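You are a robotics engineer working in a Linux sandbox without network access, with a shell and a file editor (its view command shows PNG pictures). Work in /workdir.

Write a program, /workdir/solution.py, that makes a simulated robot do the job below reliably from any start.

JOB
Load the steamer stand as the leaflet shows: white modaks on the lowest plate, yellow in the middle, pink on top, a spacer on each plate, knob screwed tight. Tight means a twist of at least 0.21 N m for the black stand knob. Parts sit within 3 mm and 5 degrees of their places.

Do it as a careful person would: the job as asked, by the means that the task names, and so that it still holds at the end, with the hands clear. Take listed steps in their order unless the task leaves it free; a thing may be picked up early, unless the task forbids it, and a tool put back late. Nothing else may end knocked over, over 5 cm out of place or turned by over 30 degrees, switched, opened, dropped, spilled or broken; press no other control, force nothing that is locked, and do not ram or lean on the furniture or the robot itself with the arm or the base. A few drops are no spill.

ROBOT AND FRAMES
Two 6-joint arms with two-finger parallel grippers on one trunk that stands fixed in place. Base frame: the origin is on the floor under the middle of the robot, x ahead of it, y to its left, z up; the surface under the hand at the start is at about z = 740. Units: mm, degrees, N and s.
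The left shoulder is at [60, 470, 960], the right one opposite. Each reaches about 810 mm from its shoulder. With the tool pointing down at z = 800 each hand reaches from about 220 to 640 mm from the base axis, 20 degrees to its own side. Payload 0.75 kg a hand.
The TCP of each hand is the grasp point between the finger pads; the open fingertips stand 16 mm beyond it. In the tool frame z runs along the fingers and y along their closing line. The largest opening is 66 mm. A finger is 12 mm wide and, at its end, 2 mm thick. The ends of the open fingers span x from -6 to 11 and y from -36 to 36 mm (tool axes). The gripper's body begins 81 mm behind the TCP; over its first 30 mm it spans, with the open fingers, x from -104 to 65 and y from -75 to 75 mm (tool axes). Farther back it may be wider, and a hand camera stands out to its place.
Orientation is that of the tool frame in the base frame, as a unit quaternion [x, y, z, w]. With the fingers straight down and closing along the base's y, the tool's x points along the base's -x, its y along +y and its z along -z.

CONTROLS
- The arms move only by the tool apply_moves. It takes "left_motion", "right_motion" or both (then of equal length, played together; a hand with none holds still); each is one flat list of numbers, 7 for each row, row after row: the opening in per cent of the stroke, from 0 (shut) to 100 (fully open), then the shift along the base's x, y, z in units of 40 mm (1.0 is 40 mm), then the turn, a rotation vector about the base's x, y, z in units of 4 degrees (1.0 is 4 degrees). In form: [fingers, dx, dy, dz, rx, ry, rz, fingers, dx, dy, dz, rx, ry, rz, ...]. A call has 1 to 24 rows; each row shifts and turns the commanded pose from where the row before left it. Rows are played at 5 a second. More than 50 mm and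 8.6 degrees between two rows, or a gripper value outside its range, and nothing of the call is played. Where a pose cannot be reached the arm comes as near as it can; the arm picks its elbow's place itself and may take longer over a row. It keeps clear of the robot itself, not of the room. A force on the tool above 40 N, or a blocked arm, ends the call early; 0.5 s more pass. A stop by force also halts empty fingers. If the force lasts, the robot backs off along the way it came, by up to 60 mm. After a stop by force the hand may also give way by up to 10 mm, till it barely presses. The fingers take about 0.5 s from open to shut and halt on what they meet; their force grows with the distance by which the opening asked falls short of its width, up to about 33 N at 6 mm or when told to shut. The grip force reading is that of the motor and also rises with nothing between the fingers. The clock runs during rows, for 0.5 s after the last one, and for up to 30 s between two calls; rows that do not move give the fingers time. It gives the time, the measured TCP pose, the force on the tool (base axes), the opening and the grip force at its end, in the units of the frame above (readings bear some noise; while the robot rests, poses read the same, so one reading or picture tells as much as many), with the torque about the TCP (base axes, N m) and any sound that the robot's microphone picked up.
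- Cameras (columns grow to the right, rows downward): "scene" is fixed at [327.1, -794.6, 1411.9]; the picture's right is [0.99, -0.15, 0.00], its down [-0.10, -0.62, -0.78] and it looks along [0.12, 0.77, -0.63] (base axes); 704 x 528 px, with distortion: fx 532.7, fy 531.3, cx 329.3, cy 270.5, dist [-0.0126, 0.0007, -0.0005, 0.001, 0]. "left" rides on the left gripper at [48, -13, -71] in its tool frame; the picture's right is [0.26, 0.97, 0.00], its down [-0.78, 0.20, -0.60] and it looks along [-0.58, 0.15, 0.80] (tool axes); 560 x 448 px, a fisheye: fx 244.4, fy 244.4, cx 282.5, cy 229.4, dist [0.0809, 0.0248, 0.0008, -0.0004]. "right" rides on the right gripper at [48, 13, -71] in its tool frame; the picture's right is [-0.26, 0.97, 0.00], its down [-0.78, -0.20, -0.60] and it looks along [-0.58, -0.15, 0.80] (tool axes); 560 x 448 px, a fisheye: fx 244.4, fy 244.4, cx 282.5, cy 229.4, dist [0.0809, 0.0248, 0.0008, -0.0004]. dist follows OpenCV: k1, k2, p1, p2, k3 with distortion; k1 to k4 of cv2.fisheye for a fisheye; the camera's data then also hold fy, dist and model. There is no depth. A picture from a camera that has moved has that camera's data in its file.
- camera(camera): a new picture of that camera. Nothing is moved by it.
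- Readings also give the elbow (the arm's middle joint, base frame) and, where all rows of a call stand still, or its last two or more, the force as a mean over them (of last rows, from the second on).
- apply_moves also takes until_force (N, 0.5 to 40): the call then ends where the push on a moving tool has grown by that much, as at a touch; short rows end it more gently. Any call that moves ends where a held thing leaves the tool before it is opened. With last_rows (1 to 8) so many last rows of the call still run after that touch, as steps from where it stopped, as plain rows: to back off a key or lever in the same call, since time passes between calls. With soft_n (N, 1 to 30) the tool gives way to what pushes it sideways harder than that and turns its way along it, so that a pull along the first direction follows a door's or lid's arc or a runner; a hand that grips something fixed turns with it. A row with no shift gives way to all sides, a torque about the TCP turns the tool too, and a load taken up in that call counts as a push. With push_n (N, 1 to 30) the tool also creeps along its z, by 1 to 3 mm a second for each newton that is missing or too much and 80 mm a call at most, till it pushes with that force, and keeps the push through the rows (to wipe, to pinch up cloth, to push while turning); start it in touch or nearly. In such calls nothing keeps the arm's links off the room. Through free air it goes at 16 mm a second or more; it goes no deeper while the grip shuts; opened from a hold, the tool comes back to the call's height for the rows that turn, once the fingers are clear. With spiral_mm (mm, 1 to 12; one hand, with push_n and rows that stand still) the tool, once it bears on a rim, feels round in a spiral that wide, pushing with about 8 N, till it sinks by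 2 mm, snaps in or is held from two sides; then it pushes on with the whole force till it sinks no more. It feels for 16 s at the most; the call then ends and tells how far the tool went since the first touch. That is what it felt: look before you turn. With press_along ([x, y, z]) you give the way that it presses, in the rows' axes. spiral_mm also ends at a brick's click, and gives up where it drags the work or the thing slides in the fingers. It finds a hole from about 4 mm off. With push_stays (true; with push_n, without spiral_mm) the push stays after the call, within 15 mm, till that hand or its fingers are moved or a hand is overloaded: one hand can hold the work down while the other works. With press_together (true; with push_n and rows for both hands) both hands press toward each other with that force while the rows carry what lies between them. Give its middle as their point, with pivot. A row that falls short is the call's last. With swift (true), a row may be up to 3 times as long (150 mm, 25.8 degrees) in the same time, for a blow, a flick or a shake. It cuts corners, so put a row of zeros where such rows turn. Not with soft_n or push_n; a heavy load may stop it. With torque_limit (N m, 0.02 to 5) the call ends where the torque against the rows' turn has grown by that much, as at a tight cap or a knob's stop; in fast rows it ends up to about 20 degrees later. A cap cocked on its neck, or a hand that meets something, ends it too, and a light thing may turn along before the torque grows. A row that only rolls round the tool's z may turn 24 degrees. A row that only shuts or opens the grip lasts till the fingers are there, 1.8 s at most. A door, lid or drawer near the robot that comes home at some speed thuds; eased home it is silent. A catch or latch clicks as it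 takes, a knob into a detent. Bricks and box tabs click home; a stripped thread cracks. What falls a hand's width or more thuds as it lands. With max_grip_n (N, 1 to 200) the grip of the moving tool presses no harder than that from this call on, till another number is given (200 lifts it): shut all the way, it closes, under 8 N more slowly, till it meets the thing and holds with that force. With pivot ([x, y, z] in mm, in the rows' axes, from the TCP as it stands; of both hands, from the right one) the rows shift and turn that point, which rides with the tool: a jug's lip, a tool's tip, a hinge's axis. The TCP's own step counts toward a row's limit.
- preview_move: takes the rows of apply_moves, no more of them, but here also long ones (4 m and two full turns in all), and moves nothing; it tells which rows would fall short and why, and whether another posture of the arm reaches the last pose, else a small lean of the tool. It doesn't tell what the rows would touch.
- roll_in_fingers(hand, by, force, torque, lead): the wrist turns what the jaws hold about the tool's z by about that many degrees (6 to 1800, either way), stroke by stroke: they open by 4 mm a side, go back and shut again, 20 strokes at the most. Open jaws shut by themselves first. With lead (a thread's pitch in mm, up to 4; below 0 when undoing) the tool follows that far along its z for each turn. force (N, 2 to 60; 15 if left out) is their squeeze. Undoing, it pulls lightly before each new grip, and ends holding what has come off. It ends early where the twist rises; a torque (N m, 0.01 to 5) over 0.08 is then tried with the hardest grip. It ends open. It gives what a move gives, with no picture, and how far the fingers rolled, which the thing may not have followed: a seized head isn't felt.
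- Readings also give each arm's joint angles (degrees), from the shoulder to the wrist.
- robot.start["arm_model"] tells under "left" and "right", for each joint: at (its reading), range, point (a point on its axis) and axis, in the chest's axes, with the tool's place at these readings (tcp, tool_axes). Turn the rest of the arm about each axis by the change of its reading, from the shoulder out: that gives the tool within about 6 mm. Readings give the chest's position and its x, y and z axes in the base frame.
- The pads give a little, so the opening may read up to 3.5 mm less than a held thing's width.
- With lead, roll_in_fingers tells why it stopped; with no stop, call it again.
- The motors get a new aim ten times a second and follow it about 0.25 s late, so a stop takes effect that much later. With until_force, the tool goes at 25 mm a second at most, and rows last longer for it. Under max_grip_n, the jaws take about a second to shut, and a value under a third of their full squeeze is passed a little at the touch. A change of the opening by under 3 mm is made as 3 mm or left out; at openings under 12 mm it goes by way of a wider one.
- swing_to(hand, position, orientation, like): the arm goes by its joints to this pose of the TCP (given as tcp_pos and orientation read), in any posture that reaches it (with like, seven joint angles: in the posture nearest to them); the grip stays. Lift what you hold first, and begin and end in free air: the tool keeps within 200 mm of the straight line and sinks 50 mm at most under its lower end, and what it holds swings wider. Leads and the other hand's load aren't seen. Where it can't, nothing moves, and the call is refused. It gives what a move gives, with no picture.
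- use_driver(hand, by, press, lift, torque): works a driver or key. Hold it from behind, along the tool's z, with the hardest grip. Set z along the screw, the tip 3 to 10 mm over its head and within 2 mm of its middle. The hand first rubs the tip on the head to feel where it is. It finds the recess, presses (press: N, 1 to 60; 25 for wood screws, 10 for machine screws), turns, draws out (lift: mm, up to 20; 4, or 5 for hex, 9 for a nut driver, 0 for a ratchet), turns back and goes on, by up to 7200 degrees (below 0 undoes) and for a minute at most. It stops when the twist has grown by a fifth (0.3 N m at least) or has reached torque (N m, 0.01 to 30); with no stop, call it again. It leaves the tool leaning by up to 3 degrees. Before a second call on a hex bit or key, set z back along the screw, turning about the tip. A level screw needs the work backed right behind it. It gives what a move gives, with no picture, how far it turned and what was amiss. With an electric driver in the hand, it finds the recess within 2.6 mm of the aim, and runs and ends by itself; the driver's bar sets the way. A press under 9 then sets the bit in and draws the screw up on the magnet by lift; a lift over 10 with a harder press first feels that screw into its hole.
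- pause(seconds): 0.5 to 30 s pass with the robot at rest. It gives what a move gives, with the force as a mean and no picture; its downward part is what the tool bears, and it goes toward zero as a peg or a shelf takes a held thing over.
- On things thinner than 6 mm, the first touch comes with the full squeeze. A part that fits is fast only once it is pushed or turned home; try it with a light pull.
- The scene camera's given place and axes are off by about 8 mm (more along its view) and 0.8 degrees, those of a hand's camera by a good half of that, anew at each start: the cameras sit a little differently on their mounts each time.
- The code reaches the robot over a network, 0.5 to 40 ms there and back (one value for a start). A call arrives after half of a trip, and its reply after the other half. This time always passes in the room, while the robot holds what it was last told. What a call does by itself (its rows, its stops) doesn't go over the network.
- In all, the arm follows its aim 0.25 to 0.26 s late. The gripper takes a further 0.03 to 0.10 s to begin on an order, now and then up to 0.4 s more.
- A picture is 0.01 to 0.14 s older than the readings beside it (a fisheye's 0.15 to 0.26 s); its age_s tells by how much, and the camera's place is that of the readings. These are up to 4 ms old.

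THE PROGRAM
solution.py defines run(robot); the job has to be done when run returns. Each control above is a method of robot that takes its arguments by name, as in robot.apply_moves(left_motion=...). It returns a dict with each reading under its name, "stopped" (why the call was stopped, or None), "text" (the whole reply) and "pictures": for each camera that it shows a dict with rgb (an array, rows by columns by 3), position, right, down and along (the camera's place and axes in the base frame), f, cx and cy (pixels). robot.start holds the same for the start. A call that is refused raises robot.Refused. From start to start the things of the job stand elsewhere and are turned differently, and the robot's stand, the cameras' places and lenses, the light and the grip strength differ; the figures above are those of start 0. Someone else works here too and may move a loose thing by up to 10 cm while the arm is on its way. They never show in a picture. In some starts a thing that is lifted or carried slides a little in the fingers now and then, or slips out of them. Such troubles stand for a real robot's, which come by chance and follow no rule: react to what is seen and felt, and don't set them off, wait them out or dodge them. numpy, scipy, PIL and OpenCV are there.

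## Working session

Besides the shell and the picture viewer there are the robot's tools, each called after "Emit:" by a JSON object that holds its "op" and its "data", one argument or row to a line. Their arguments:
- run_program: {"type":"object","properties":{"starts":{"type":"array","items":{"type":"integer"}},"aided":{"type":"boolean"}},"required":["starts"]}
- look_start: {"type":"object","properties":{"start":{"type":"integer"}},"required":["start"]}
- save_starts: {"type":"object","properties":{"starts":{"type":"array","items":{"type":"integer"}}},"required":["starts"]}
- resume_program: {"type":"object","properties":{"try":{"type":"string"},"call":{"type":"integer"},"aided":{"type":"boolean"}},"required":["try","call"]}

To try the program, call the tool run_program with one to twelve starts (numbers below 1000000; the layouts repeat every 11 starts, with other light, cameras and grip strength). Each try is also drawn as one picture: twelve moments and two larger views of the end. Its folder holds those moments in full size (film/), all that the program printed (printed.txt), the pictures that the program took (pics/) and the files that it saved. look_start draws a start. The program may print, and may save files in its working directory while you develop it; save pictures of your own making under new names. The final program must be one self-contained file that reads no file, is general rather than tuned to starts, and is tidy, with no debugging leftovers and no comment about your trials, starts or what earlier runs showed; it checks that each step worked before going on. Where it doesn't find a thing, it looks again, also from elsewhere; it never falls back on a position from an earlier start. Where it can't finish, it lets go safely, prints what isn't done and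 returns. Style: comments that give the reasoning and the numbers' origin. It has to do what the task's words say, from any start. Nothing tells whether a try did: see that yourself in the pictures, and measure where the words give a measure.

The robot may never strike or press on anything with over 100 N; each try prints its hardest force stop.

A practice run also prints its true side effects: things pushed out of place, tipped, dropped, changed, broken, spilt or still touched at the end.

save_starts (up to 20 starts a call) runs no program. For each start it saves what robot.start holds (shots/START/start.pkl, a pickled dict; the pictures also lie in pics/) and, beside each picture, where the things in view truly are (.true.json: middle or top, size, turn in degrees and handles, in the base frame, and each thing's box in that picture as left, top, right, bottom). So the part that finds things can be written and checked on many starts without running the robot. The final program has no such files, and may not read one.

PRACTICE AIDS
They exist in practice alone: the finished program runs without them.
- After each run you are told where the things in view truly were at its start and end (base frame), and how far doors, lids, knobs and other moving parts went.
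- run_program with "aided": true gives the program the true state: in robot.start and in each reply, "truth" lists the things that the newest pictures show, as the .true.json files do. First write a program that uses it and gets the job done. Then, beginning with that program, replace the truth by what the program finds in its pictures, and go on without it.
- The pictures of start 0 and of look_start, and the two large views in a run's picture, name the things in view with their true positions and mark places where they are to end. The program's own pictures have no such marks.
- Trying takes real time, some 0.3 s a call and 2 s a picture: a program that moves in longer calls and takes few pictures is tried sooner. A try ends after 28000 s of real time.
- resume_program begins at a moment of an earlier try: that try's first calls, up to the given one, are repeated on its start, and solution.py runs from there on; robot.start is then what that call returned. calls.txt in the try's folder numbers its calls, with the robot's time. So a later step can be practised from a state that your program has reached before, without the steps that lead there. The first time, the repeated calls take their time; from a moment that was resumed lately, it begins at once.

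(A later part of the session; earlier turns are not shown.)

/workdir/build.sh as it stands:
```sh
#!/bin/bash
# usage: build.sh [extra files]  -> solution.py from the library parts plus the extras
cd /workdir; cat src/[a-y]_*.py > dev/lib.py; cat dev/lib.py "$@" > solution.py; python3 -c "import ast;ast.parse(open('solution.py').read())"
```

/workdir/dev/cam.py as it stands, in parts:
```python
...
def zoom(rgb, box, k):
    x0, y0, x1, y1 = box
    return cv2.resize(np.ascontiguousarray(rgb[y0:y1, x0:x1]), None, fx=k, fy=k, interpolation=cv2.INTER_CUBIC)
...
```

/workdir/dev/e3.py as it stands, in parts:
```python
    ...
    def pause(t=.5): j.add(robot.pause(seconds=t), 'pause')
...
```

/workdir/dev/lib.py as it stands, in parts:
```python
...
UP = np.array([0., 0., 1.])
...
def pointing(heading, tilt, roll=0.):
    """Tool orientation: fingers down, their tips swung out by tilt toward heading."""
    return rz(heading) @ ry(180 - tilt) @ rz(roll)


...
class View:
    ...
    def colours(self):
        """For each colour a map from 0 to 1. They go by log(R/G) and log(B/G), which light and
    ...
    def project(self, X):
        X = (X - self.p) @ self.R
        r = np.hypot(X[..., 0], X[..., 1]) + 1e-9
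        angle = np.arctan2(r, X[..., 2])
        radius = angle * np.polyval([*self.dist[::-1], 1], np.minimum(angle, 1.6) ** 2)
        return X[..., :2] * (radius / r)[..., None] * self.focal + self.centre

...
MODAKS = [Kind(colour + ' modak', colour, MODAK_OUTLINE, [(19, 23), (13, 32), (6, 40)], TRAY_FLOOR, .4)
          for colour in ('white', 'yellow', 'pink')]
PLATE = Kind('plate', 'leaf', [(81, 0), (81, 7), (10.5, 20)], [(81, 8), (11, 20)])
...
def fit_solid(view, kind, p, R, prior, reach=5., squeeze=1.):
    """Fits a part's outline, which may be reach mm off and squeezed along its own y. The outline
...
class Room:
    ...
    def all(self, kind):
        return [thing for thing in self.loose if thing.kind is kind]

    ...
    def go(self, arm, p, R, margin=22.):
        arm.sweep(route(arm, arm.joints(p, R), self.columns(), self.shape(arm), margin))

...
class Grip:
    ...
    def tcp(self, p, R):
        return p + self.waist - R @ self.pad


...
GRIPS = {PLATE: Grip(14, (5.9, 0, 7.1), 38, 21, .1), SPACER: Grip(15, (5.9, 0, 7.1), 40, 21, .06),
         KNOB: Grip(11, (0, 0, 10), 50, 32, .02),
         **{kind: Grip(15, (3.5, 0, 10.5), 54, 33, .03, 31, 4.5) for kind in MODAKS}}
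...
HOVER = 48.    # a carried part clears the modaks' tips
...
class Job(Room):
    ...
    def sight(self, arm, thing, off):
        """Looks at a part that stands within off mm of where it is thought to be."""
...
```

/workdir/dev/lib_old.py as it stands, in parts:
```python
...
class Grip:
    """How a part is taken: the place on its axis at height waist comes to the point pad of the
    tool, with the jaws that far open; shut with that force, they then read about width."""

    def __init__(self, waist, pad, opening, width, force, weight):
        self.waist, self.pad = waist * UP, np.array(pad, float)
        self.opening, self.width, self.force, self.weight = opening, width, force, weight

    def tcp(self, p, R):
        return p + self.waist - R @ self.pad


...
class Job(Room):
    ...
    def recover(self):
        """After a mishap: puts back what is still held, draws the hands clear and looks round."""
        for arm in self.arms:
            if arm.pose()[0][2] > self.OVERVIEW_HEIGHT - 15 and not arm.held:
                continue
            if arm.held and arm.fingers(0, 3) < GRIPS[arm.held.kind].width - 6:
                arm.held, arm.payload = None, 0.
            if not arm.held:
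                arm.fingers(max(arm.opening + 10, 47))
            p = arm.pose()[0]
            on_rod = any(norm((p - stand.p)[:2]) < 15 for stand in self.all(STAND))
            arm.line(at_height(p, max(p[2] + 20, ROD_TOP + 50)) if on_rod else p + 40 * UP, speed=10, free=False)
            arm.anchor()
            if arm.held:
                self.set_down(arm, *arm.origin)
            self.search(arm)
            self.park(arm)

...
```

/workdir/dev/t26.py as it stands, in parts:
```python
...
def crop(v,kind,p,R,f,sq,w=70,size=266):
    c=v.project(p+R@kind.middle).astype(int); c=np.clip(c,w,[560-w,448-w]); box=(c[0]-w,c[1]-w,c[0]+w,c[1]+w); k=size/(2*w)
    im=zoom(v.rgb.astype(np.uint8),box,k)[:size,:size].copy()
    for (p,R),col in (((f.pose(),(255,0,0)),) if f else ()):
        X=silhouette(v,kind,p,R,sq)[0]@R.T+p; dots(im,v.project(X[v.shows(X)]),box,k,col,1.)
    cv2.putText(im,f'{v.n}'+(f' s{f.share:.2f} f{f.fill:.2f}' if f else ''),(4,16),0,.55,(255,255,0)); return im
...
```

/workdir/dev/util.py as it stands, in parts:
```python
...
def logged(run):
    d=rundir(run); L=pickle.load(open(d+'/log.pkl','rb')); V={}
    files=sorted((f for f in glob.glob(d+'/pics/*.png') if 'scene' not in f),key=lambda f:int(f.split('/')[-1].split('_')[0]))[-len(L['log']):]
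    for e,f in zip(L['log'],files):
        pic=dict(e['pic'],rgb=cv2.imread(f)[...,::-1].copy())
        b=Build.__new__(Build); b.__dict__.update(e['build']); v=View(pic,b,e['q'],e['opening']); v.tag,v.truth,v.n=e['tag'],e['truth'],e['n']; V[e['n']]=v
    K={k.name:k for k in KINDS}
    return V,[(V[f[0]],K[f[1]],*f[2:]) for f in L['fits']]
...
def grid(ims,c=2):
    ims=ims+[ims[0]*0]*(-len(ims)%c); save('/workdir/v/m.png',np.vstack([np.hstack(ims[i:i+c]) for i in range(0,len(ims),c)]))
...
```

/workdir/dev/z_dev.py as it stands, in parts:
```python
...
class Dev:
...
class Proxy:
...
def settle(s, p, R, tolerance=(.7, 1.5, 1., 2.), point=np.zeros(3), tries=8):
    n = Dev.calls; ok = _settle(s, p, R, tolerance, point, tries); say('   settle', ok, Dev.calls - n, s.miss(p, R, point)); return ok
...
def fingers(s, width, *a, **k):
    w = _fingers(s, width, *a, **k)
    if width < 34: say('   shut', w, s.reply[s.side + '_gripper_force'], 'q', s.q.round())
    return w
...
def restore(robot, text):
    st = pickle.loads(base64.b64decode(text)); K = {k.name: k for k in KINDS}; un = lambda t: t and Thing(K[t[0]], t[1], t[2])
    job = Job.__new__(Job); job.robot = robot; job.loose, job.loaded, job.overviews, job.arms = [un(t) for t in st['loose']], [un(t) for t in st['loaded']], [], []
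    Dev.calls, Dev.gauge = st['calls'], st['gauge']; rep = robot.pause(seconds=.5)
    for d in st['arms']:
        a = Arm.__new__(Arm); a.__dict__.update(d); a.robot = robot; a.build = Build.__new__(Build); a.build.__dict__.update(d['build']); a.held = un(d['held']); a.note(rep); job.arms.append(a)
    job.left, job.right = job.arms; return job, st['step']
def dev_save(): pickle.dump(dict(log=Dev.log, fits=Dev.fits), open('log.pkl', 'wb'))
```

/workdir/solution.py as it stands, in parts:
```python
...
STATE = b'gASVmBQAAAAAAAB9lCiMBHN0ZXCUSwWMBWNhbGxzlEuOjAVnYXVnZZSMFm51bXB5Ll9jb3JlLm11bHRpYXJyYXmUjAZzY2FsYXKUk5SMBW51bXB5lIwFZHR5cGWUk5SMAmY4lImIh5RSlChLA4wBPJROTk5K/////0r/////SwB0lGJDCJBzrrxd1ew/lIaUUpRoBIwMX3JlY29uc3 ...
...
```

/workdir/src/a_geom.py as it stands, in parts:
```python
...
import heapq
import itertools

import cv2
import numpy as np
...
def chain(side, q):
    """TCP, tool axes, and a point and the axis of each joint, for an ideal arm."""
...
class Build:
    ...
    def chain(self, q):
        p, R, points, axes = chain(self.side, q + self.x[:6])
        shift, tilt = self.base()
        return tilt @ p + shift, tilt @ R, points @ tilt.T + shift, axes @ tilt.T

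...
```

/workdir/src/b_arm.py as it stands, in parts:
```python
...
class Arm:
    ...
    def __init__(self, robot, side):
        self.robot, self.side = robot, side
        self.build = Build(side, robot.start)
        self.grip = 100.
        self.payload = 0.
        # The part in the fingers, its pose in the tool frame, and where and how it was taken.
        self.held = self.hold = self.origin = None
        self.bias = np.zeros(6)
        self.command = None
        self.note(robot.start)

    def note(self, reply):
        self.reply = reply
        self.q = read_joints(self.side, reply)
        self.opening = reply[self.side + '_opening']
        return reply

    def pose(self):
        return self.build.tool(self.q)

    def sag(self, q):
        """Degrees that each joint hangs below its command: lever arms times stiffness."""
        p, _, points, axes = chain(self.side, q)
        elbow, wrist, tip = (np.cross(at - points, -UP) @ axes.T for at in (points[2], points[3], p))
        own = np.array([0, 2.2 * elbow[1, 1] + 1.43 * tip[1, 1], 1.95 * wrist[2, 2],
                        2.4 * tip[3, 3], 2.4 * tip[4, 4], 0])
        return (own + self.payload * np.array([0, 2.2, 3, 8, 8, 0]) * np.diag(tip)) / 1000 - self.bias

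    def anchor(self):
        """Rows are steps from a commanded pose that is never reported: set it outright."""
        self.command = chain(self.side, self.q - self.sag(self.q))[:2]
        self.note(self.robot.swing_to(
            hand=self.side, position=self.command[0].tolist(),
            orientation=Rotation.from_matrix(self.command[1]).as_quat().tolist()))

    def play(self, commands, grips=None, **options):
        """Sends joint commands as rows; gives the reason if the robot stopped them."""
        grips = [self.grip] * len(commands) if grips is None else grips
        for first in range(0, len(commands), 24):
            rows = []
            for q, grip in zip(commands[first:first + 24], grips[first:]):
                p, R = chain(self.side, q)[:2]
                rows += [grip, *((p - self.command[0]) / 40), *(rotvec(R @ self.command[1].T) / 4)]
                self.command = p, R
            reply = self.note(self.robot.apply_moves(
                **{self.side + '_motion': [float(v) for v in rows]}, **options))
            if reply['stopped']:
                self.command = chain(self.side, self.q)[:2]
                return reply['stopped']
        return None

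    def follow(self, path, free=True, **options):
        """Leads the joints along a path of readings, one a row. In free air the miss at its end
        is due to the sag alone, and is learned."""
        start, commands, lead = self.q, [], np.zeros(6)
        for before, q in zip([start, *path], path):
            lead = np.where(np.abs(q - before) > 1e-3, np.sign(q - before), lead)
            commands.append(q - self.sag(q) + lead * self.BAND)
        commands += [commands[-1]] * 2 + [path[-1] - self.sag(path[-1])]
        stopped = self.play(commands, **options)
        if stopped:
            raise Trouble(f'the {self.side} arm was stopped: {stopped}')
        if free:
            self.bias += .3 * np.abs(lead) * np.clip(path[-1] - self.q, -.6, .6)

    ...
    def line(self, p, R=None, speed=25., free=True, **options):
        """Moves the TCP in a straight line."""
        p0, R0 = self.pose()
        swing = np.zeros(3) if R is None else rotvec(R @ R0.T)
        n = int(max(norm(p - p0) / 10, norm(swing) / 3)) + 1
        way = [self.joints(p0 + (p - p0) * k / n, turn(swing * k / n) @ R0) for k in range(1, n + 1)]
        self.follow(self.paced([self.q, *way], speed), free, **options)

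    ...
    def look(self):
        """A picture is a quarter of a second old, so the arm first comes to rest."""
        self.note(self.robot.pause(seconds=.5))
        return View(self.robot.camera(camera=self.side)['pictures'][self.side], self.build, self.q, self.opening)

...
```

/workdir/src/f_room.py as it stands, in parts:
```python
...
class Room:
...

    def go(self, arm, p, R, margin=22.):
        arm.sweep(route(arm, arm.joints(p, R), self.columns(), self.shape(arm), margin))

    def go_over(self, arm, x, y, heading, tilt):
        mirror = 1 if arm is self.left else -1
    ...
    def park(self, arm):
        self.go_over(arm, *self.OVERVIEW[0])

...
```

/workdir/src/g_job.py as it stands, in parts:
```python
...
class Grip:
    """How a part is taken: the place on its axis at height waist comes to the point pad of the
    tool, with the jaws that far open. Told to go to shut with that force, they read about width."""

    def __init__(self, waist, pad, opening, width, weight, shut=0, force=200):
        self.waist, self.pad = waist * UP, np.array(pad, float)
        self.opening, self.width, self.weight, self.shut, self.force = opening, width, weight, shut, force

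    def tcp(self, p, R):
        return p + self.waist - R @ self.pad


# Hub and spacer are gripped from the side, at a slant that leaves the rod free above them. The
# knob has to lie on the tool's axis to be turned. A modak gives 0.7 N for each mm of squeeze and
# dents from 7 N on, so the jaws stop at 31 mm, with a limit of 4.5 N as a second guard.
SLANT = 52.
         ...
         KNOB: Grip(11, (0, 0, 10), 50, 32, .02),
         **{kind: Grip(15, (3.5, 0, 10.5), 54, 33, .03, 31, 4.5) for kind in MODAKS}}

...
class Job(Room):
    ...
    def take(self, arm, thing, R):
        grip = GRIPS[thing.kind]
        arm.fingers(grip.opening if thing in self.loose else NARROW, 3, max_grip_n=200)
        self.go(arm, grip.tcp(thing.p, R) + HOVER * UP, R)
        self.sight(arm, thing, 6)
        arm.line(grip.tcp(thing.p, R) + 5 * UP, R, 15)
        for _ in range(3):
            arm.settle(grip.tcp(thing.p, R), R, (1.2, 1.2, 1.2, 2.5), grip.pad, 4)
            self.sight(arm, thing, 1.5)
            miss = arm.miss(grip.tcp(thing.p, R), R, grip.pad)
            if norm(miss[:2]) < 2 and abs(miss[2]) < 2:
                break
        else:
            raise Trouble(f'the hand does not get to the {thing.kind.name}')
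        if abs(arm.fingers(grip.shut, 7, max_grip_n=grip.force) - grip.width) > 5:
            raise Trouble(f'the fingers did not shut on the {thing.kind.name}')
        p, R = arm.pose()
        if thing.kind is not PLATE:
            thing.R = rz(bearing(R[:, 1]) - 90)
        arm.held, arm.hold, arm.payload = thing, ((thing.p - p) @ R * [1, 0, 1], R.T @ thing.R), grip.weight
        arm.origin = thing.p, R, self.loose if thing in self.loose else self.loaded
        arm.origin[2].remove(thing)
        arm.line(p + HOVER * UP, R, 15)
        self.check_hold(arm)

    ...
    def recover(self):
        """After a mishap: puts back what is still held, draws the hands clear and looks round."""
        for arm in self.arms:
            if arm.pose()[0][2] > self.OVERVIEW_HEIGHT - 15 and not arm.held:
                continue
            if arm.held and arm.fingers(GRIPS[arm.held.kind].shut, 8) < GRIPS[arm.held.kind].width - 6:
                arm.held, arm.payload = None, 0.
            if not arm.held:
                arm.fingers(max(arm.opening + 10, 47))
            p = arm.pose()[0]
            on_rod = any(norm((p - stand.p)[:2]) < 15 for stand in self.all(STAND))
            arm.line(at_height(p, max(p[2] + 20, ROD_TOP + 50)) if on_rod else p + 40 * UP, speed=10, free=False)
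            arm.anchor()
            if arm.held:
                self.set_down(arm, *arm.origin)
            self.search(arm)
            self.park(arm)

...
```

Emit:
{"op": "resume_program", "data": {
  "try": "014_start0",
  "call": 142,
  "aided": true
}}

```text
start 0: the program ran to its end; ended at 604 s after 166 calls; force stops 0; side effects: mo white3 broken; mo white2 is still touched; picture: runs/018_start0/film.png
truly, at the start (base frame, mm): steamer stand foot middle [551.0, -63.0, 840.0], turned -96.0 degrees; steamer plate middle [435.0, 147.0, 750.0], turned -78.0 degrees; brass spacer middle [369.0, 281.0, 756.0], turned -13.0 degrees; white modak middle [387.0, -437.0, 764.0], turned 1.0 degrees; white modak middle [345.0, -300.0, 764.0], turned -73.0 degrees; white modak middle [551.0, -236.0, 764.0], turned -100.0 degrees; white modak middle [573.0, -305.0, 764.0], turned -63.0 degrees; steamer plate middle [692.0, 129.0, 750.0], turned -85.0 degrees; brass spacer middle [506.0, 394.0, 756.0], turned 106.0 degrees; yellow modak middle [594.0, -374.0, 764.0], turned -26.0 degrees; yellow modak middle [504.0, -326.0, 764.0], turned -174.0 degrees; yellow modak middle [456.0, -416.0, 764.0], turned 112.0 degrees; yellow modak middle [483.0, -257.0, 764.0], turned 149.0 degrees; steamer plate middle [681.0, 376.0, 750.0], turned 145.0 degrees; brass spacer middle [302.0, 220.0, 756.0], turned 136.0 degrees; pink modak middle [414.0, -278.0, 764.0], turned 38.0 degrees
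truly, at the end (base frame, mm): steamer stand foot middle [310.0, -7.0, 840.0], turned -77.0 degrees; steamer plate middle [310.0, -7.0, 780.0], turned 155.0 degrees; brass spacer middle [310.0, -7.0, 806.0], turned 14.0 degrees; white modak middle [387.0, -437.0, 764.0], turned 1.0 degrees; white modak middle [344.0, -300.0, 767.0], turned -75.0 degrees; white modak middle [356.0, 10.0, 794.0], turned -57.0 degrees; white modak middle [294.0, 42.0, 794.0], turned 5.0 degrees; steamer plate middle [692.0, 129.0, 750.0], turned -85.0 degrees; brass spacer middle [506.0, 394.0, 756.0], turned 106.0 degrees; yellow modak middle [594.0, -374.0, 764.0], turned -26.0 degrees; yellow modak middle [504.0, -326.0, 764.0], turned -174.0 degrees; yellow modak middle [456.0, -416.0, 764.0], turned 112.0 degrees; yellow modak middle [483.0, -257.0, 764.0], turned 149.0 degrees; steamer plate middle [681.0, 376.0, 750.0], turned 145.0 degrees; brass spacer middle [302.0, 220.0, 756.0], turned 136.0 degrees; pink modak middle [414.0, -278.0, 764.0], turned 38.0 degrees
5 156 the right arm was stopped: stopped in row 4 (right hand): the held thing left the tool; the commanded pose is now the measured one
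5 194 the right arm was stopped: stopped in row 4 (right hand): the held thing left the tool; the commanded pose is now the measured one
5 306 the right arm was stopped: stopped in row 2 (right hand): the held thing left the tool; the commanded pose is now the measured one
FAILED <run_path>.Trouble: the right arm was stopped: stopped in row 2 (right hand): the held thing left the tool; the commanded pose is now the measured one
```

```bash
cd /workdir; grep -v -E "settle True|see_plate|check_hold|sight<take| take | rod -?[0-9]|carry_modak<" runs/018_start0/trace.txt | cut -c1-160
```

```text
[143 334s] fill white modak
[143 334s] carry_modak white modak [ 554.  -230.4  744. ] h102 t40 h138 t40 
[155 353s]    shut 33.5 6.9 q [  11.   57.   64.   43.   71. -111.]
[156 355s]   !! apply_moves stopped in row 4 (right hand): the held thing left the tool; the commanded pose is now the measured one ['stopped in row 4 (right ha
[156 355s] TROUBLE the right arm was stopped: stopped in row 4 (right hand): the held thing left the tool; the commanded pose is now the measured one
[157 355s] recover
[158 357s]    shut 29.9 4.2 q [  11.   55.   63.   43.   73. -110.]
[163 367s]    sink 6.7 [-0.6 -0.2 -3.4] F [-1.0, 0.0, 0.5]
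[167 372s]    sight<set_down white modak [ 554.6 -232.7  746.3] lean 0.1 d [-0.2 -0.9 -0.4  0.1 -0.  -0.1] seen 1.00 share 0.70 fill 1.00 | est-true [ 1.4 -3.3 
[167 372s] search right
[180 398s] fill white modak
[180 398s] carry_modak white modak [ 552.9 -228.6  744. ] h108 t40 h138 t40 
[190 415s]    settle False 4 [ 1.5  0.4  2.   0.1 -0.1  0.4]
[193 418s]    shut 32.8 8.6 q [  11.   59.   61.   41.   75. -113.]
[194 420s]   !! apply_moves stopped in row 4 (right hand): the held thing left the tool; the commanded pose is now the measured one ['stopped in row 4 (right ha
[194 420s] TROUBLE the right arm was stopped: stopped in row 4 (right hand): the held thing left the tool; the commanded pose is now the measured one
[195 420s] recover
[196 422s]    shut 31.3 0.1 q [  11.   56.   61.   41.   77. -112.]
[201 433s]    sink 12.3 [ -4.8  -1.7 -11.8] F [-3.0, -0.8, 1.4]
[205 438s]    sight<set_down white modak [ 552.3 -229.8  744.1] lean 0.8 d [-0.8  1.6  0.5 -0.1 -0.1  0.4] seen 1.00 share 0.50 fill 1.00 | est-true [ 1.1 -0.4 
[205 438s] search right
[219 464s] fill white modak
[219 464s] carry_modak white modak [ 551.4 -228.2  744. ] h108 t40 h138 t40 
[229 481s]   !! apply_moves stopped in row 4 (right hand): the held thing left the tool; the commanded pose is now the measured one ['stopped in row 4 (right ha
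[229 481s]    shut 30.2 1.8 q [  12.   58.   61.   41.   75. -113.]
[248 512s]  -> carry_modak [1.4 1.1 0. ] TRUE [ 1.  -0.2  0. ] tilt 0
[248 512s] carry_modak white modak [ 575.6 -295.5  744. ] h18 t0 h84 t0 
[258 532s]    settle False 4 [-0.9  1.4  0.5  1.1 -0.6  0.1]
[265 540s]    shut 32.0 3.2 q [18. 55. 58. -2. 72.  1.]
[281 566s]    settle False 6 [-1.2 -1.6 -0.2  0.4 -0.5  0.1]
[286 573s]  -> carry_modak [-0.9 -0.3 -0. ] TRUE [-1.7 -1.5  0. ] tilt 0
[286 573s] carry_modak white modak [ 348.6 -292.7  744. ] h30 t10 h-96 t10 
[296 592s]    settle False 4 [ 2.   1.1  0.2 -0.2  1.1  0.3]
[302 599s]    settle False 4 [ 1.4  1.6 -0.6 -0.2  1.1 -0.3]
[305 602s]    shut 31.3 0.5 q [ 31.  27. 115.  -1.  51.   1.]
[306 604s]   !! apply_moves stopped in row 2 (right hand): the held thing left the tool; the commanded pose is now the measured one ['stopped in row 2 (right ha
[306 604s] TROUBLE the right arm was stopped: stopped in row 2 (right hand): the held thing left the tool; the commanded pose is now the measured one
Traceback (most recent call last):
  File "solution.py", line 1658, in run
    try: step(); break
         ~~~~^^
  File "solution.py", line 1653, in <lambda>
    for kind in MODAKS: steps += [lambda: job.thread(PLATE), lambda: job.thread(SPACER), lambda: job.park(job.left)] + [lambda kind=kind: job.fill(kind)] + [lam
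                                                                                                                                          ~~~~~~~~^^^^^^
  File "solution.py", line 1620, in wrapped
    r = f(s, *a, **k)
  File "solution.py", line 1525, in fill
    self.carry_modak(*move)
    ~~~~~~~~~~~~~~~~^^^^^^^
  File "solution.py", line 1620, in wrapped
    r = f(s, *a, **k)
  File "solution.py", line 1487, in carry_modak
    self.take(arm, thing, up)
    ~~~~~~~~~^^^^^^^^^^^^^^^^
  File "solution.py", line 1620, in wrapped
    r = f(s, *a, **k)
  File "solution.py", line 1258, in take
    arm.line(p + HOVER * UP, R, 15)
    ~~~~~~~~^^^^^^^^^^^^^^^^^^^^^^^
  File "solution.py", line 309, in line
    self.follow(self.paced([self.q, *way], speed), free, **options)
    ~~~~~~~~~~~^^^^^^^^^^^^^^^^^^^^^^^^^^^^^^^^^^^^^^^^^^^^^^^^^^^^
  File "solution.py", line 280, in follow
    raise Trouble(f'the {self.side} arm was stopped: {stopped}')
<run_path>.Trouble: the right arm was stopped: stopped in row 2 (right hand): the held thing left the tool; the commanded pose is now the measured one
```

```bash
cd /workdir; cat > dev/e10.py <<'E'
def run(robot):
    robot = Proxy(robot); job, first = restore(robot, STATE); Dev.job = job; arm = job.right
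    for kind, force in zip(MODAKS, (3, 4.5, 6)):
      for thing in job.all(kind):
        ways = job.ways(arm, thing.kind, thing.p, [0, 10, 20], without=[thing])
        R = pointing(*ways[0][1:]); grip = GRIPS[thing.kind]
        arm.fingers(54, 3, max_grip_n=200); job.go(arm, grip.tcp(thing.p, R) + HOVER * UP, R); job.sight(arm, thing, 6)
        arm.line(grip.tcp(thing.p, R) + 5 * UP, R, 15); arm.settle(grip.tcp(thing.p, R), R, (1.2, 1.2, 1.2, 2.5), grip.pad, 4)
        out = []
        for k in range(4):
            if k: arm.fingers(47 if k % 2 else 54, 4, max_grip_n=200)
            arm.fingers(0, 7, max_grip_n=force); out += [(arm.opening, arm.reply['right_gripper_force'], arm.reply['stopped'] and 'STOP')]
        try:
            arm.line(arm.pose()[0] + 15 * UP); out += [(arm.opening, arm.reply['right_gripper_force'])]; arm.note(robot.pause(seconds=5)); out += [(arm.opening, arm.reply['right_gripper_force'])]
            arm.line(arm.pose()[0] - 15 * UP, free=False)
        except Trouble as e: out += ['LEFT']
        arm.fingers(54, 4); print(force, thing.p[:2], *out)
        arm.line(arm.pose()[0] + HOVER * UP)
    dev_save()
E
./build.sh dev/z_dev.py runs/014_start0/state_5.py dev/e10.py
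```

```text
(no output)
```

Emit:
{"op": "resume_program", "data": {
  "try": "014_start0",
  "call": 142
}}

```text
start 0: the program ran to its end; ended at 793 s after 230 calls; force stops 0; side effects: none; picture: runs/019_start0/film.png
truly, at the start (base frame, mm): steamer stand foot middle [551.0, -63.0, 840.0], turned -96.0 degrees; steamer plate middle [435.0, 147.0, 750.0], turned -78.0 degrees; brass spacer middle [369.0, 281.0, 756.0], turned -13.0 degrees; white modak middle [387.0, -437.0, 764.0], turned 1.0 degrees; white modak middle [345.0, -300.0, 764.0], turned -73.0 degrees; white modak middle [551.0, -236.0, 764.0], turned -100.0 degrees; white modak middle [573.0, -305.0, 764.0], turned -63.0 degrees; steamer plate middle [692.0, 129.0, 750.0], turned -85.0 degrees; brass spacer middle [506.0, 394.0, 756.0], turned 106.0 degrees; yellow modak middle [594.0, -374.0, 764.0], turned -26.0 degrees; yellow modak middle [504.0, -326.0, 764.0], turned -174.0 degrees; yellow modak middle [456.0, -416.0, 764.0], turned 112.0 degrees; yellow modak middle [483.0, -257.0, 764.0], turned 149.0 degrees; steamer plate middle [681.0, 376.0, 750.0], turned 145.0 degrees; brass spacer middle [302.0, 220.0, 756.0], turned 136.0 degrees; pink modak middle [414.0, -278.0, 764.0], turned 38.0 degrees
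truly, at the end (base frame, mm): steamer stand foot middle [310.0, -7.0, 840.0], turned -77.0 degrees; steamer plate middle [310.0, -7.0, 780.0], turned 155.0 degrees; brass spacer middle [310.0, -6.0, 806.0], turned 14.0 degrees; white modak middle [387.0, -440.0, 764.0], turned 4.0 degrees; white modak middle [344.0, -297.0, 764.0], turned -66.0 degrees; white modak middle [546.0, -230.0, 764.0], turned -103.0 degrees; white modak middle [582.0, -296.0, 764.0], turned -67.0 degrees; steamer plate middle [692.0, 129.0, 750.0], turned -85.0 degrees; brass spacer middle [506.0, 394.0, 756.0], turned 106.0 degrees; yellow modak middle [596.0, -375.0, 764.0], turned -26.0 degrees; yellow modak middle [502.0, -328.0, 764.0], turned -176.0 degrees; yellow modak middle [467.0, -423.0, 764.0], turned 116.0 degrees; yellow modak middle [486.0, -252.0, 764.0], turned 149.0 degrees; steamer plate middle [681.0, 376.0, 750.0], turned 145.0 degrees; pink modak middle [412.0, -279.0, 764.0], turned 43.0 degrees; pink modak middle [431.0, -345.0, 764.0], turned 72.0 degrees
3 [ 392.4 -432.8] (30.2, 1.4, None) (31.3, 1.2, None) (33.1, 5.4, None) (30.2, 1.0, None) (31.0, 3.9) (31.0, 3.4)
3 [ 347.5 -294.8] (34.6, 9.0, None) (30.6, 8.5, None) (33.1, 6.7, None) (31.0, 9.6, None) (31.0, 4.6) (31.0, 4.5)
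3 [ 575.9 -296.6] (34.6, 7.6, None) (32.8, 0.1, None) (31.7, 0.3, None) (25.9, 3.5, None) LEFT
3 [ 554.2 -229.4] (33.8, 7.4, None) (30.2, 3.2, None) (30.2, 2.1, None) (25.2, 3.2, None) LEFT
4.5 [ 461.4 -409.9] (31.7, 4.1, None) (31.0, 5.4, None) (32.4, 7.3, None) (19.1, 0.1, None) (0.0, 25.8) (0.0, 25.5)
4.5 [ 597.6 -365.9] (33.1, 4.1, None) (30.6, 3.5, None) (30.6, 9.0, None) (32.0, 3.4, None) (32.0, 3.1) (32.0, 2.9)
4.5 [ 485.1 -250.7] (32.8, 8.2, None) (33.1, 2.9, None) (32.8, 1.7, None) (33.8, 2.3, None) (33.8, 2.4) (33.8, 2.4)
4.5 [ 506.8 -319.4] (31.0, 1.0, None) (30.2, 5.1, None) (32.0, 10.6, None) (29.5, 5.8, None) (29.9, 4.1) (29.9, 4.6)
6 [ 438.9 -341.6] (33.5, 8.7, None) (32.4, 3.9, None) (32.8, 4.6, None) (32.0, 5.2, None) (31.7, 4.1) (31.7, 4.3)
6 [ 370.1 -363.5] (32.8, 4.3, None) (32.0, 4.0, None) (32.0, 4.1, None) (32.4, 3.7, None) (32.0, 4.1) (32.0, 3.8)
6 [ 530.1 -387.4] (33.8, 8.9, None) (32.4, 3.0, None) (34.6, 7.8, None) (32.4, 3.6, None) (32.4, 3.5) (32.4, 3.4)
6 [ 416.3 -272. ] (33.5, 9.4, None) (31.7, 3.4, None) (32.0, 3.7, None) (31.7, 3.8, None) (31.7, 3.8) (31.7, 3.7)
```

```bash
cd /workdir; grep -E "settle" runs/019_start0/trace.txt | cut -c1-160; echo; sed -n 1,14p runs/018_start0/trace.txt | cut -c1-200; grep settle runs/018_start0/trace.txt; echo; grep settle runs/017_start0/trace.txt
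```

```text
[151 346s]    settle True 3 [-0.6  0.2 -0.7  0.2 -0.   0.1]
[171 387s]    settle True 3 [ 0.7  0.6  0.9  0.1 -0.5  0. ]
[190 426s]    settle True 2 [ 0.2 -0.1  0.1  0.3 -0.3  0. ]
[209 462s]    settle False 4 [-1.1 -1.8 -3.7 -0.3 -1.1 -0.5]
[228 495s]    settle False 4 [ 4.3  1.5 -1.1  0.6 -0.1 -0.1]
[247 533s]    settle True 2 [-0.6  0.5 -0.3 -0.1  0.4  0. ]
[266 573s]    settle True 2 [ 0.5 -0.3 -0.6  0.  -0.4 -0.2]
[285 612s]    settle True 2 [ 0.6  0.2 -0.4 -0.3  1.   0.1]
[303 649s]    settle True 1 [-0.1 -0.2 -0.3 -0.1  0.6  0. ]
[321 685s]    settle True 1 [ 0.9 -0.8 -0.4  0.   0.3 -0. ]
[342 728s]    settle True 4 [ 1.   0.3  1.  -0.3  0.8  0.1]
[360 765s]    settle True 1 [ 0.7  0.2 -0.3  0.1 -0.1 -0. ]

[143 334s] fill white modak
[143 334s] carry_modak white modak [ 554.  -230.4  744. ] h102 t40 h138 t40 
[143 334s] take right white modak [ 554.  -230.4  744. ] h102 t40
[147 342s]    sight<take white modak [ 554.8 -230.3  744.7] lean 0.0 d [ 0.7  0.   0.7  0.  -0.   0.4] seen 1.00 share 0.47 fill 1.00 | est-true [ 1.6 -2.   0.7] tilt 0
[152 350s]    settle True 4 [-0.4 -0.2 -0.9 -0.1 -0.3 -0.8]
[154 351s]    sight<take white modak [ 555.  -230.7  744.5] lean 0.2 d [ 0.2 -0.4 -0.2  0.  -0.1 -0.2] seen 1.00 share 0.45 fill 0.93 | est-true [ 1.8 -2.4  0.5] tilt 0
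[155 353s]    shut 33.5 6.9 q [  11.   57.   64.   43.   71. -111.]
[156 355s]   !! apply_moves stopped in row 4 (right hand): the held thing left the tool; the commanded pose is now the measured one ['stopped in row 4 (right hand): the held thing left the tool; the c
[156 355s] TROUBLE the right arm was stopped: stopped in row 4 (right hand): the held thing left the tool; the commanded pose is now the measured one
[157 355s] recover
[158 357s]    shut 29.9 4.2 q [  11.   55.   63.   43.   73. -110.]
[163 367s]    sink 6.7 [-0.6 -0.2 -3.4] F [-1.0, 0.0, 0.5]
[167 372s]    sight<set_down white modak [ 554.6 -232.7  746.3] lean 0.1 d [-0.2 -0.9 -0.4  0.1 -0.  -0.1] seen 1.00 share 0.70 fill 1.00 | est-true [ 1.4 -3.3  2.3] tilt 0
[167 372s] search right
[152 350s]    settle True 4 [-0.4 -0.2 -0.9 -0.1 -0.3 -0.8]
[190 415s]    settle False 4 [ 1.5  0.4  2.   0.1 -0.1  0.4]
[226 477s]    settle True 1 [-0.1 -0.6  0.2  0.1  0.1  0. ]
[243 504s]    settle True 5 [-0.5 -0.   0.6 -0.1 -0.6 -0. ]
[258 532s]    settle False 4 [-0.9  1.4  0.5  1.1 -0.6  0.1]
[262 536s]    settle True 2 [-0.9  0.5  0.3  0.8 -0.7 -0.1]
[281 566s]    settle False 6 [-1.2 -1.6 -0.2  0.4 -0.5  0.1]
[296 592s]    settle False 4 [ 2.   1.1  0.2 -0.2  1.1  0.3]
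[302 599s]    settle False 4 [ 1.4  1.6 -0.6 -0.2  1.1 -0.3]

[148 345s]    settle True 1 [ 0.3  0.3  0.5  0.1 -0.1 -0.2]
[176 400s]    settle True 1 [-0.8 -0.1 -0.7  0.2  0.3  0.5]
[208 459s]    settle True 4 [ 0.  -0.4 -0.4  0.4  0.1 -0.3]
```

```bash
cd /workdir; python3 - <<'E'
s=open('src/b_arm.py').read()
s=s.replace("        self.note(self.robot.pause(seconds=.5))\n","        time.sleep(.4)\n")
s=s.replace('''        self.command = None
        self.note(robot.start)''','''        self.command, self.adrift = None, True
        self.note(robot.start)''')
s=s.replace('''        self.command = chain(self.side, self.q - self.sag(self.q))[:2]
''','''        self.command, self.adrift = chain(self.side, self.q - self.sag(self.q))[:2], False
''')
s=s.replace('''                self.command = chain(self.side, self.q)[:2]
''','''                self.command, self.adrift = chain(self.side, self.q)[:2], True
''')
s=s.replace('''        if free:
            self.bias''','''        if free and not self.adrift:
            self.bias''')
open('src/b_arm.py','w').write(s)
s=open('src/a_geom.py').read()
s=s.replace("import itertools\n","import itertools\nimport time\n")
open('src/a_geom.py','w').write(s)
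s=open('src/f_room.py').read()
s=s.replace('''    def go(self, arm, p, R, margin=22.):
''','''    def go(self, arm, p, R, margin=22.):
        if arm.adrift:
            arm.anchor()
''').replace("            arm.anchor()\n            self.park(arm)","            self.park(arm)")
open('src/f_room.py','w').write(s)
s=open('src/g_job.py').read()
s=s.replace("Grip(15, (3.5, 0, 10.5), 54, 33, .03, 31, 4.5)","Grip(14.5, (2.5, 0, 8), 54, 33, .03, 5)")
s=s.replace("with the jaws that far open. Told to go to shut with that force, they read about width.","with the jaws that far open; shut with that force, they then read about width.")
s=s.replace("weight, shut=0, force=200):","weight, force=200):").replace("self.weight, self.shut, self.force = opening, width, weight, shut, force","self.weight, self.force = opening, width, weight, force")
s=s.replace("A modak gives 0.7 N for each mm of squeeze and\n# dents from 7 N on, so the jaws stop at 31 mm, with a limit of 4.5 N as a second guard.","A modak dents from 7 N on; it is taken\n# by its belly and in the middle of the pads, lest they squeeze it out.")
s=s.replace("arm.fingers(grip.shut, 7,","arm.fingers(0, 7,").replace("arm.fingers(GRIPS[arm.held.kind].shut, 8)","arm.fingers(0, 3)")
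s=s.replace("            arm.anchor()\n            if arm.held:","            if arm.held:")
open('src/g_job.py','w').write(s)
s=open('dev/z_dev.py').read()
s=s.replace("rep = robot.pause(seconds=.5)","rep = robot.start if 'left_opening' in robot.start and 'left_joint angles' in robot.start else robot.pause(seconds=.5)")
s=s.replace("a.held = un(d['held']);","a.held = un(d['held']); a.adrift = d.get('adrift', False);")
open('dev/z_dev.py','w').write(s)
E
./build.sh dev/z_dev.py runs/014_start0/state_5.py dev/e9.py
```

```text
(no output)
```

Emit:
{"op": "resume_program", "data": {
  "try": "014_start0",
  "call": 142,
  "aided": true
}}

```text
start 0: the program ran to its end; ended at 998 s after 335 calls; force stops 0; side effects: mo yellow3 is still touched; picture: runs/020_start0/film.png
truly, at the start (base frame, mm): steamer stand foot middle [551.0, -63.0, 840.0], turned -96.0 degrees; steamer plate middle [435.0, 147.0, 750.0], turned -78.0 degrees; brass spacer middle [369.0, 281.0, 756.0], turned -13.0 degrees; white modak middle [387.0, -437.0, 764.0], turned 1.0 degrees; white modak middle [345.0, -300.0, 764.0], turned -73.0 degrees; white modak middle [551.0, -236.0, 764.0], turned -100.0 degrees; white modak middle [573.0, -305.0, 764.0], turned -63.0 degrees; steamer plate middle [692.0, 129.0, 750.0], turned -85.0 degrees; brass spacer middle [506.0, 394.0, 756.0], turned 106.0 degrees; yellow modak middle [594.0, -374.0, 764.0], turned -26.0 degrees; yellow modak middle [504.0, -326.0, 764.0], turned -174.0 degrees; yellow modak middle [456.0, -416.0, 764.0], turned 112.0 degrees; yellow modak middle [483.0, -257.0, 764.0], turned 149.0 degrees; steamer plate middle [681.0, 376.0, 750.0], turned 145.0 degrees; brass spacer middle [302.0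, 220.0, 756.0], turned 136.0 degrees; pink modak middle [414.0, -278.0, 764.0], turned 38.0 degrees
truly, at the end (base frame, mm): steamer stand foot middle [310.0, -7.0, 840.0], turned -77.0 degrees; steamer plate middle [310.0, -7.0, 780.0], turned 155.0 degrees; white modak middle [262.0, -24.0, 794.0], turned -161.0 degrees; white modak middle [327.0, -54.0, 794.0], turned 162.0 degrees; white modak middle [293.0, 41.0, 794.0], turned -24.0 degrees; steamer plate middle [692.0, 129.0, 750.0], turned -85.0 degrees; brass spacer middle [506.0, 394.0, 756.0], turned 106.0 degrees; yellow modak middle [354.0, 10.0, 846.0], turned 178.0 degrees; yellow modak middle [327.0, -52.0, 846.0], turned -121.0 degrees; yellow modak middle [263.0, -22.0, 854.0], turned -82.0 degrees; yellow modak middle [293.0, 41.0, 846.0], turned -128.0 degrees; steamer plate middle [310.0, -6.0, 832.0], turned -26.0 degrees; brass spacer middle [310.0, -7.0, 858.0], turned -171.0 degrees; pink modak middle [414.0, -278.0, 764.0], turned 38.0 degrees; pink modak middle [435.0, -347.0, 764.0], turned 75.0 degrees; pink modak middle [525.0, -395.0, 764.0], turned -137.0 degrees
5 195 the white modak is not in the fingers as it should be
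10 409 the yellow modak is not in the fingers as it should be
10 442 the yellow modak is not in the fingers as it should be
10 475 the yellow modak is not in the fingers as it should be
FAILED <run_path>.Trouble: the yellow modak is not in the fingers as it should be
```

```bash
cd /workdir; grep -v -E "settle True [012]|see_plate|check_hold|sight<take| take | rod -?[0-9]|carry_modak<" runs/020_start0/trace.txt | cut -c1-160
```

```text
[142 0s] fill white modak
[142 0s] carry_modak white modak [ 554.  -230.4  744. ] h108 t40 h138 t40 
[151 350s]    shut 32.4 3.6 q [  12.   59.   59.   41.   76. -113.]
[162 368s]  -> carry_modak [-1.1  0.6 -0. ] TRUE [-0.7 -1.8  0. ] tilt 0
[162 368s] carry_modak white modak [ 575.4 -296.1  744. ] h54 t0 h84 t0 
[170 384s]    shut 32.8 3.5 q [ 18.  54.  60.  -1.  69. -35.]
[180 403s]    settle True 3 [ 0.1  0.6 -1.   0.4 -0.5  0.1]
[184 408s]  -> carry_modak [ 0.6 -0.  -0. ] TRUE [-0.4 -0.9  0. ] tilt 0
[184 408s] carry_modak white modak [ 347.8 -295.5  744. ] h42 t10 h-96 t10 
[193 426s]    shut 36.0 2.0 q [ 32.  28. 114.  -3.  51.  -8.]
[195 428s] TROUBLE the white modak is not in the fingers as it should be
[196 428s] recover
[197 430s]    shut 32.8 3.3 q [ 32.  21. 113.  -3.  59.  -9.]
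[201 439s]    sink 4.3 [-1.8 -1.3 -3.8] F [-1.4, -0.2, -0.6]
[204 444s]    sight<set_down white modak [ 345.4 -295.2  743.5] lean 0.8 d [-0.7 -0.  -0.1  0.  -0.   0.3] seen 1.00 share 0.37 fill 1.00 | est-true [-0.9 -0.5 
[204 444s] search right
[213 464s] fill white modak
[213 464s] carry_modak white modak [ 347.  -293.3  744. ] h30 t10 h-96 t10 
[220 477s]    shut 32.4 7.7 q [ 31.  28. 114.  -1.  52.   1.]
[233 499s]  -> carry_modak [-0.3  0.7  0. ] TRUE [ 0.1 -0.   0. ] tilt 0
[233 499s] carry_modak white modak [ 393.1 -430.5  744. ] h-18 t0 h180 t0 
[240 514s]    shut 32.8 3.6 q [  6.  23. 122.  -1.  38.  25.]
[252 540s]  -> carry_modak [-0.1  0.4  0. ] TRUE [ 0.9 -0.4  0. ] tilt 0
[252 540s] CHECKPOINT 6
[254 550s] CHECKPOINT 7
[254 550s] thread plate
[254 550s] locate_rod h-145 t52
[261 562s]  -> locate_rod [309.5  -4.8 740. ]
[270 582s]    settle False 4 [ 0.2  1.3 -0.1  0.3 -0.3  0.6]
[272 585s]    shut 21.2 33.1 q [ -19.   52.   81.   86.   29. -116.]
[287 614s]    settle True 9 [-0.4 -0.2 -0.2 -0.1  0.2  0.4]
[288 616s]    sink 9.0 [ 0.2 -0.4 -5.3] F [-7.0, 7.1, -1.3]
[289 621s]    sink 14.0 0.6 [  1.    0.4 -13.2] F [-9.5, 12.8, -4.5]
[293 630s]    sink 10.2 [-0.5  0.7 -5.7] F [-6.0, 5.6, -0.4]
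[296 634s]    sight<thread plate [309.8  -3.2 822.8] lean 0.1 d [ 0.1  0.1  0.3 -0.3 -0.1 -0.3] holes 22 | est-true [ 1.2 -1.   0.8] tilt 0
[296 634s] CHECKPOINT 8
[296 634s] thread spacer
[296 634s] locate_rod h-95 t52
[302 644s]  -> locate_rod [309.9  -2.  740. ]
[309 657s]    shut 20.2 33.6 q [-24.  41. 108. -44.  68. 151.]
[318 674s]    settle True 4 [ 0.3  0.4 -0.7  0.2 -0.2  0.5]
[319 676s]    sink 9.0 [ 0.   0.6 -8.5] F [-1.2, 1.0, -2.3]
[320 680s]    sink 14.0 0.6 [  0.4  -0.5 -11.8] F [0.9, -2.5, -2.0]
[324 690s]    sink 13.6 [ 0.1 -0.1 -6.6] F [2.7, -8.0, -1.4]
[325 694s]    sink 20.0 1.0 [ 1.  -1.1 -2.7] F [-0.8, 2.0, 9.7]
[328 698s]    sight<thread spacer [308.7  -2.  842.7] lean 1.0 d [-0.7  1.5  0.4  0.  -0.8 -0.2] seen 1.00 share 0.66 fill 0.98 | est-true [0.1 0.1 0.7] tilt 0
[328 698s] CHECKPOINT 9
[329 704s] CHECKPOINT 10
[329 704s] fill yellow modak
[329 704s] carry_modak yellow modak [ 598.5 -363.3  744. ] h-72 t40 h132 t40 
[337 719s]    shut 32.0 3.2 q [ 24.  59.  59. -43.  76. 114.]
[350 746s]    settle True 6 [-0.2  0.1 -0.2 -0.2 -0.4 -0.5]
[354 752s]  -> carry_modak [2.  0.7 0. ] TRUE [ 3.2 -0.8  0. ] tilt 0
[354 752s] carry_modak yellow modak [ 485.1 -249.5  744. ] h12 t10 h96 t10 
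[362 769s]    shut 33.1 7.7 q [28. 36. 96. -5. 41. 19.]
[375 792s]  -> carry_modak [0.8 0.2 0. ] TRUE [0.8 0.  0. ] tilt 0
[375 792s] carry_modak yellow modak [ 507.7 -317.4  744. ] h18 t10 h72 t10 
[383 808s]    shut 32.0 3.8 q [18. 35. 98. -1. 39.  1.]
[395 828s]  -> carry_modak [-0.7 -0.5 -0. ] TRUE [-1.1 -1.   0. ] tilt 0
[395 828s] carry_modak yellow modak [ 461.7 -408.   744. ] h12 t10 h174 t10 
[402 842s]    shut 33.5 9.2 q [ 8. 37. 96. -1. 61. -2.]
[409 857s] TROUBLE the yellow modak is not in the fingers as it should be
[410 857s] recover
[411 858s]    shut 31.3 4.6 q [ 70.  33.  81. -13.  67. -98.]
[416 874s]    sink 4.4 [-2.2  0.1 -3.6] F [-4.3, -1.7, 1.3]
[419 878s]    sight<set_down yellow modak [ 457.9 -411.   743.7] lean 1.0 d [-0.   0.1 -0.3  0.   0.  -0.5] seen 1.00 share 0.44 fill 1.00 | est-true [-0.2 -0.1
[419 878s] search right
[428 899s] fill yellow modak
[428 899s] carry_modak yellow modak [ 457.3 -409.9  744. ] h6 t10 h174 t10 
[435 912s]    shut 32.0 2.4 q [ 8. 36. 96.  0. 60.  2.]
[442 927s] TROUBLE the yellow modak is not in the fingers as it should be
[443 927s] recover
[444 929s]    shut 31.7 3.9 q [ 70.  34.  80. -12.  68. -99.]
[449 945s]    sink 5.1 [-1.8 -0.3 -4. ] F [3.7, 1.5, -0.7]
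[452 949s]    sight<set_down yellow modak [ 454.1 -409.9  743.8] lean 0.6 d [-0.7  1.4 -0.2 -0.  -0.  -0.6] seen 1.00 share 0.41 fill 1.00 | est-true [ 0.   1. 
[452 949s] search right
[461 970s] fill yellow modak
[461 970s] carry_modak yellow modak [ 453.3 -410.4  744. ] h6 t10 h174 t10 
[468 982s]    shut 32.8 4.8 q [ 8. 36. 98. -0. 60.  2.]
[475 997s] TROUBLE the yellow modak is not in the fingers as it should be
Traceback (most recent call last):
  File "solution.py", line 1659, in run
    try: step(); break
         ~~~~^^
  File "solution.py", line 1654, in <lambda>
    for kind in MODAKS: steps += [lambda: job.thread(PLATE), lambda: job.thread(SPACER), lambda: job.park(job.left)] + [lambda kind=kind: job.fill(kind)] + [lam
                                                                                                                                          ~~~~~~~~^^^^^^
  File "solution.py", line 1621, in wrapped
    r = f(s, *a, **k)
  File "solution.py", line 1526, in fill
    self.carry_modak(*move)
    ~~~~~~~~~~~~~~~~^^^^^^^
  File "solution.py", line 1621, in wrapped
    r = f(s, *a, **k)
  File "solution.py", line 1492, in carry_modak
    raise Trouble(f'the {kind.name} is not in the fingers as it should be')
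<run_path>.Trouble: the yellow modak is not in the fingers as it should be
```

```bash
cd /workdir/dev; cat > t34.py <<'E'
from util import *
from t26 import squeezed, crop
ims=[]
for spec in sys.argv[1:]:
    run,ns=spec.split(':'); V,F=logged(run); ns=[int(n) for n in ns.split(',')]
    for v,kind,p,R,prior,reach,tag in F:
        if v.n in ns and kind is not PLATE:
            sq=min(v.opening/37,1) if 'hold' in tag and kind in MODAKS else 1
            f=fit_solid(v,kind,p,R,prior,reach,sq); im=crop(v,kind,p,R,f,sq,75,400)
            w=75; c=np.clip(v.project(p+R@kind.middle).astype(int),w,[560-w,448-w]); box=(c[0]-w,c[1]-w,c[0]+w,c[1]+w)
            ims+=[im,zoom(np.repeat(255*v.colours[kind.colour][...,None],3,2).astype(np.uint8),box,400/150)[:400,:400]]
            print(v.n,v.opening,*( (f.pose()[0]-p,np.array([f.seen,f.share,f.fill])) if f else ()))
grid(ims,4)
E
python3 t34.py 020_start0:195,407,409,442,354,162
```

```text
162 47.5 [ 1.27 -0.21  0.  ] [1.   0.53 1.  ]
195 32.8 [-0.7  -0.62 -0.55] [0.97 0.21 0.95]
354 46.8 [-1.64 -1.29  0.01] [1.   0.56 1.  ]
407 31.3 [ 0.38 -0.19 -0.31] [0.94 0.33 0.96]
409 31.3 [ 0.02 -0.07 -0.1 ] [0.92 0.15 0.91]
442 31.7 [ 0.5  -0.14 -0.39] [0.91 0.22 0.9 ]
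```

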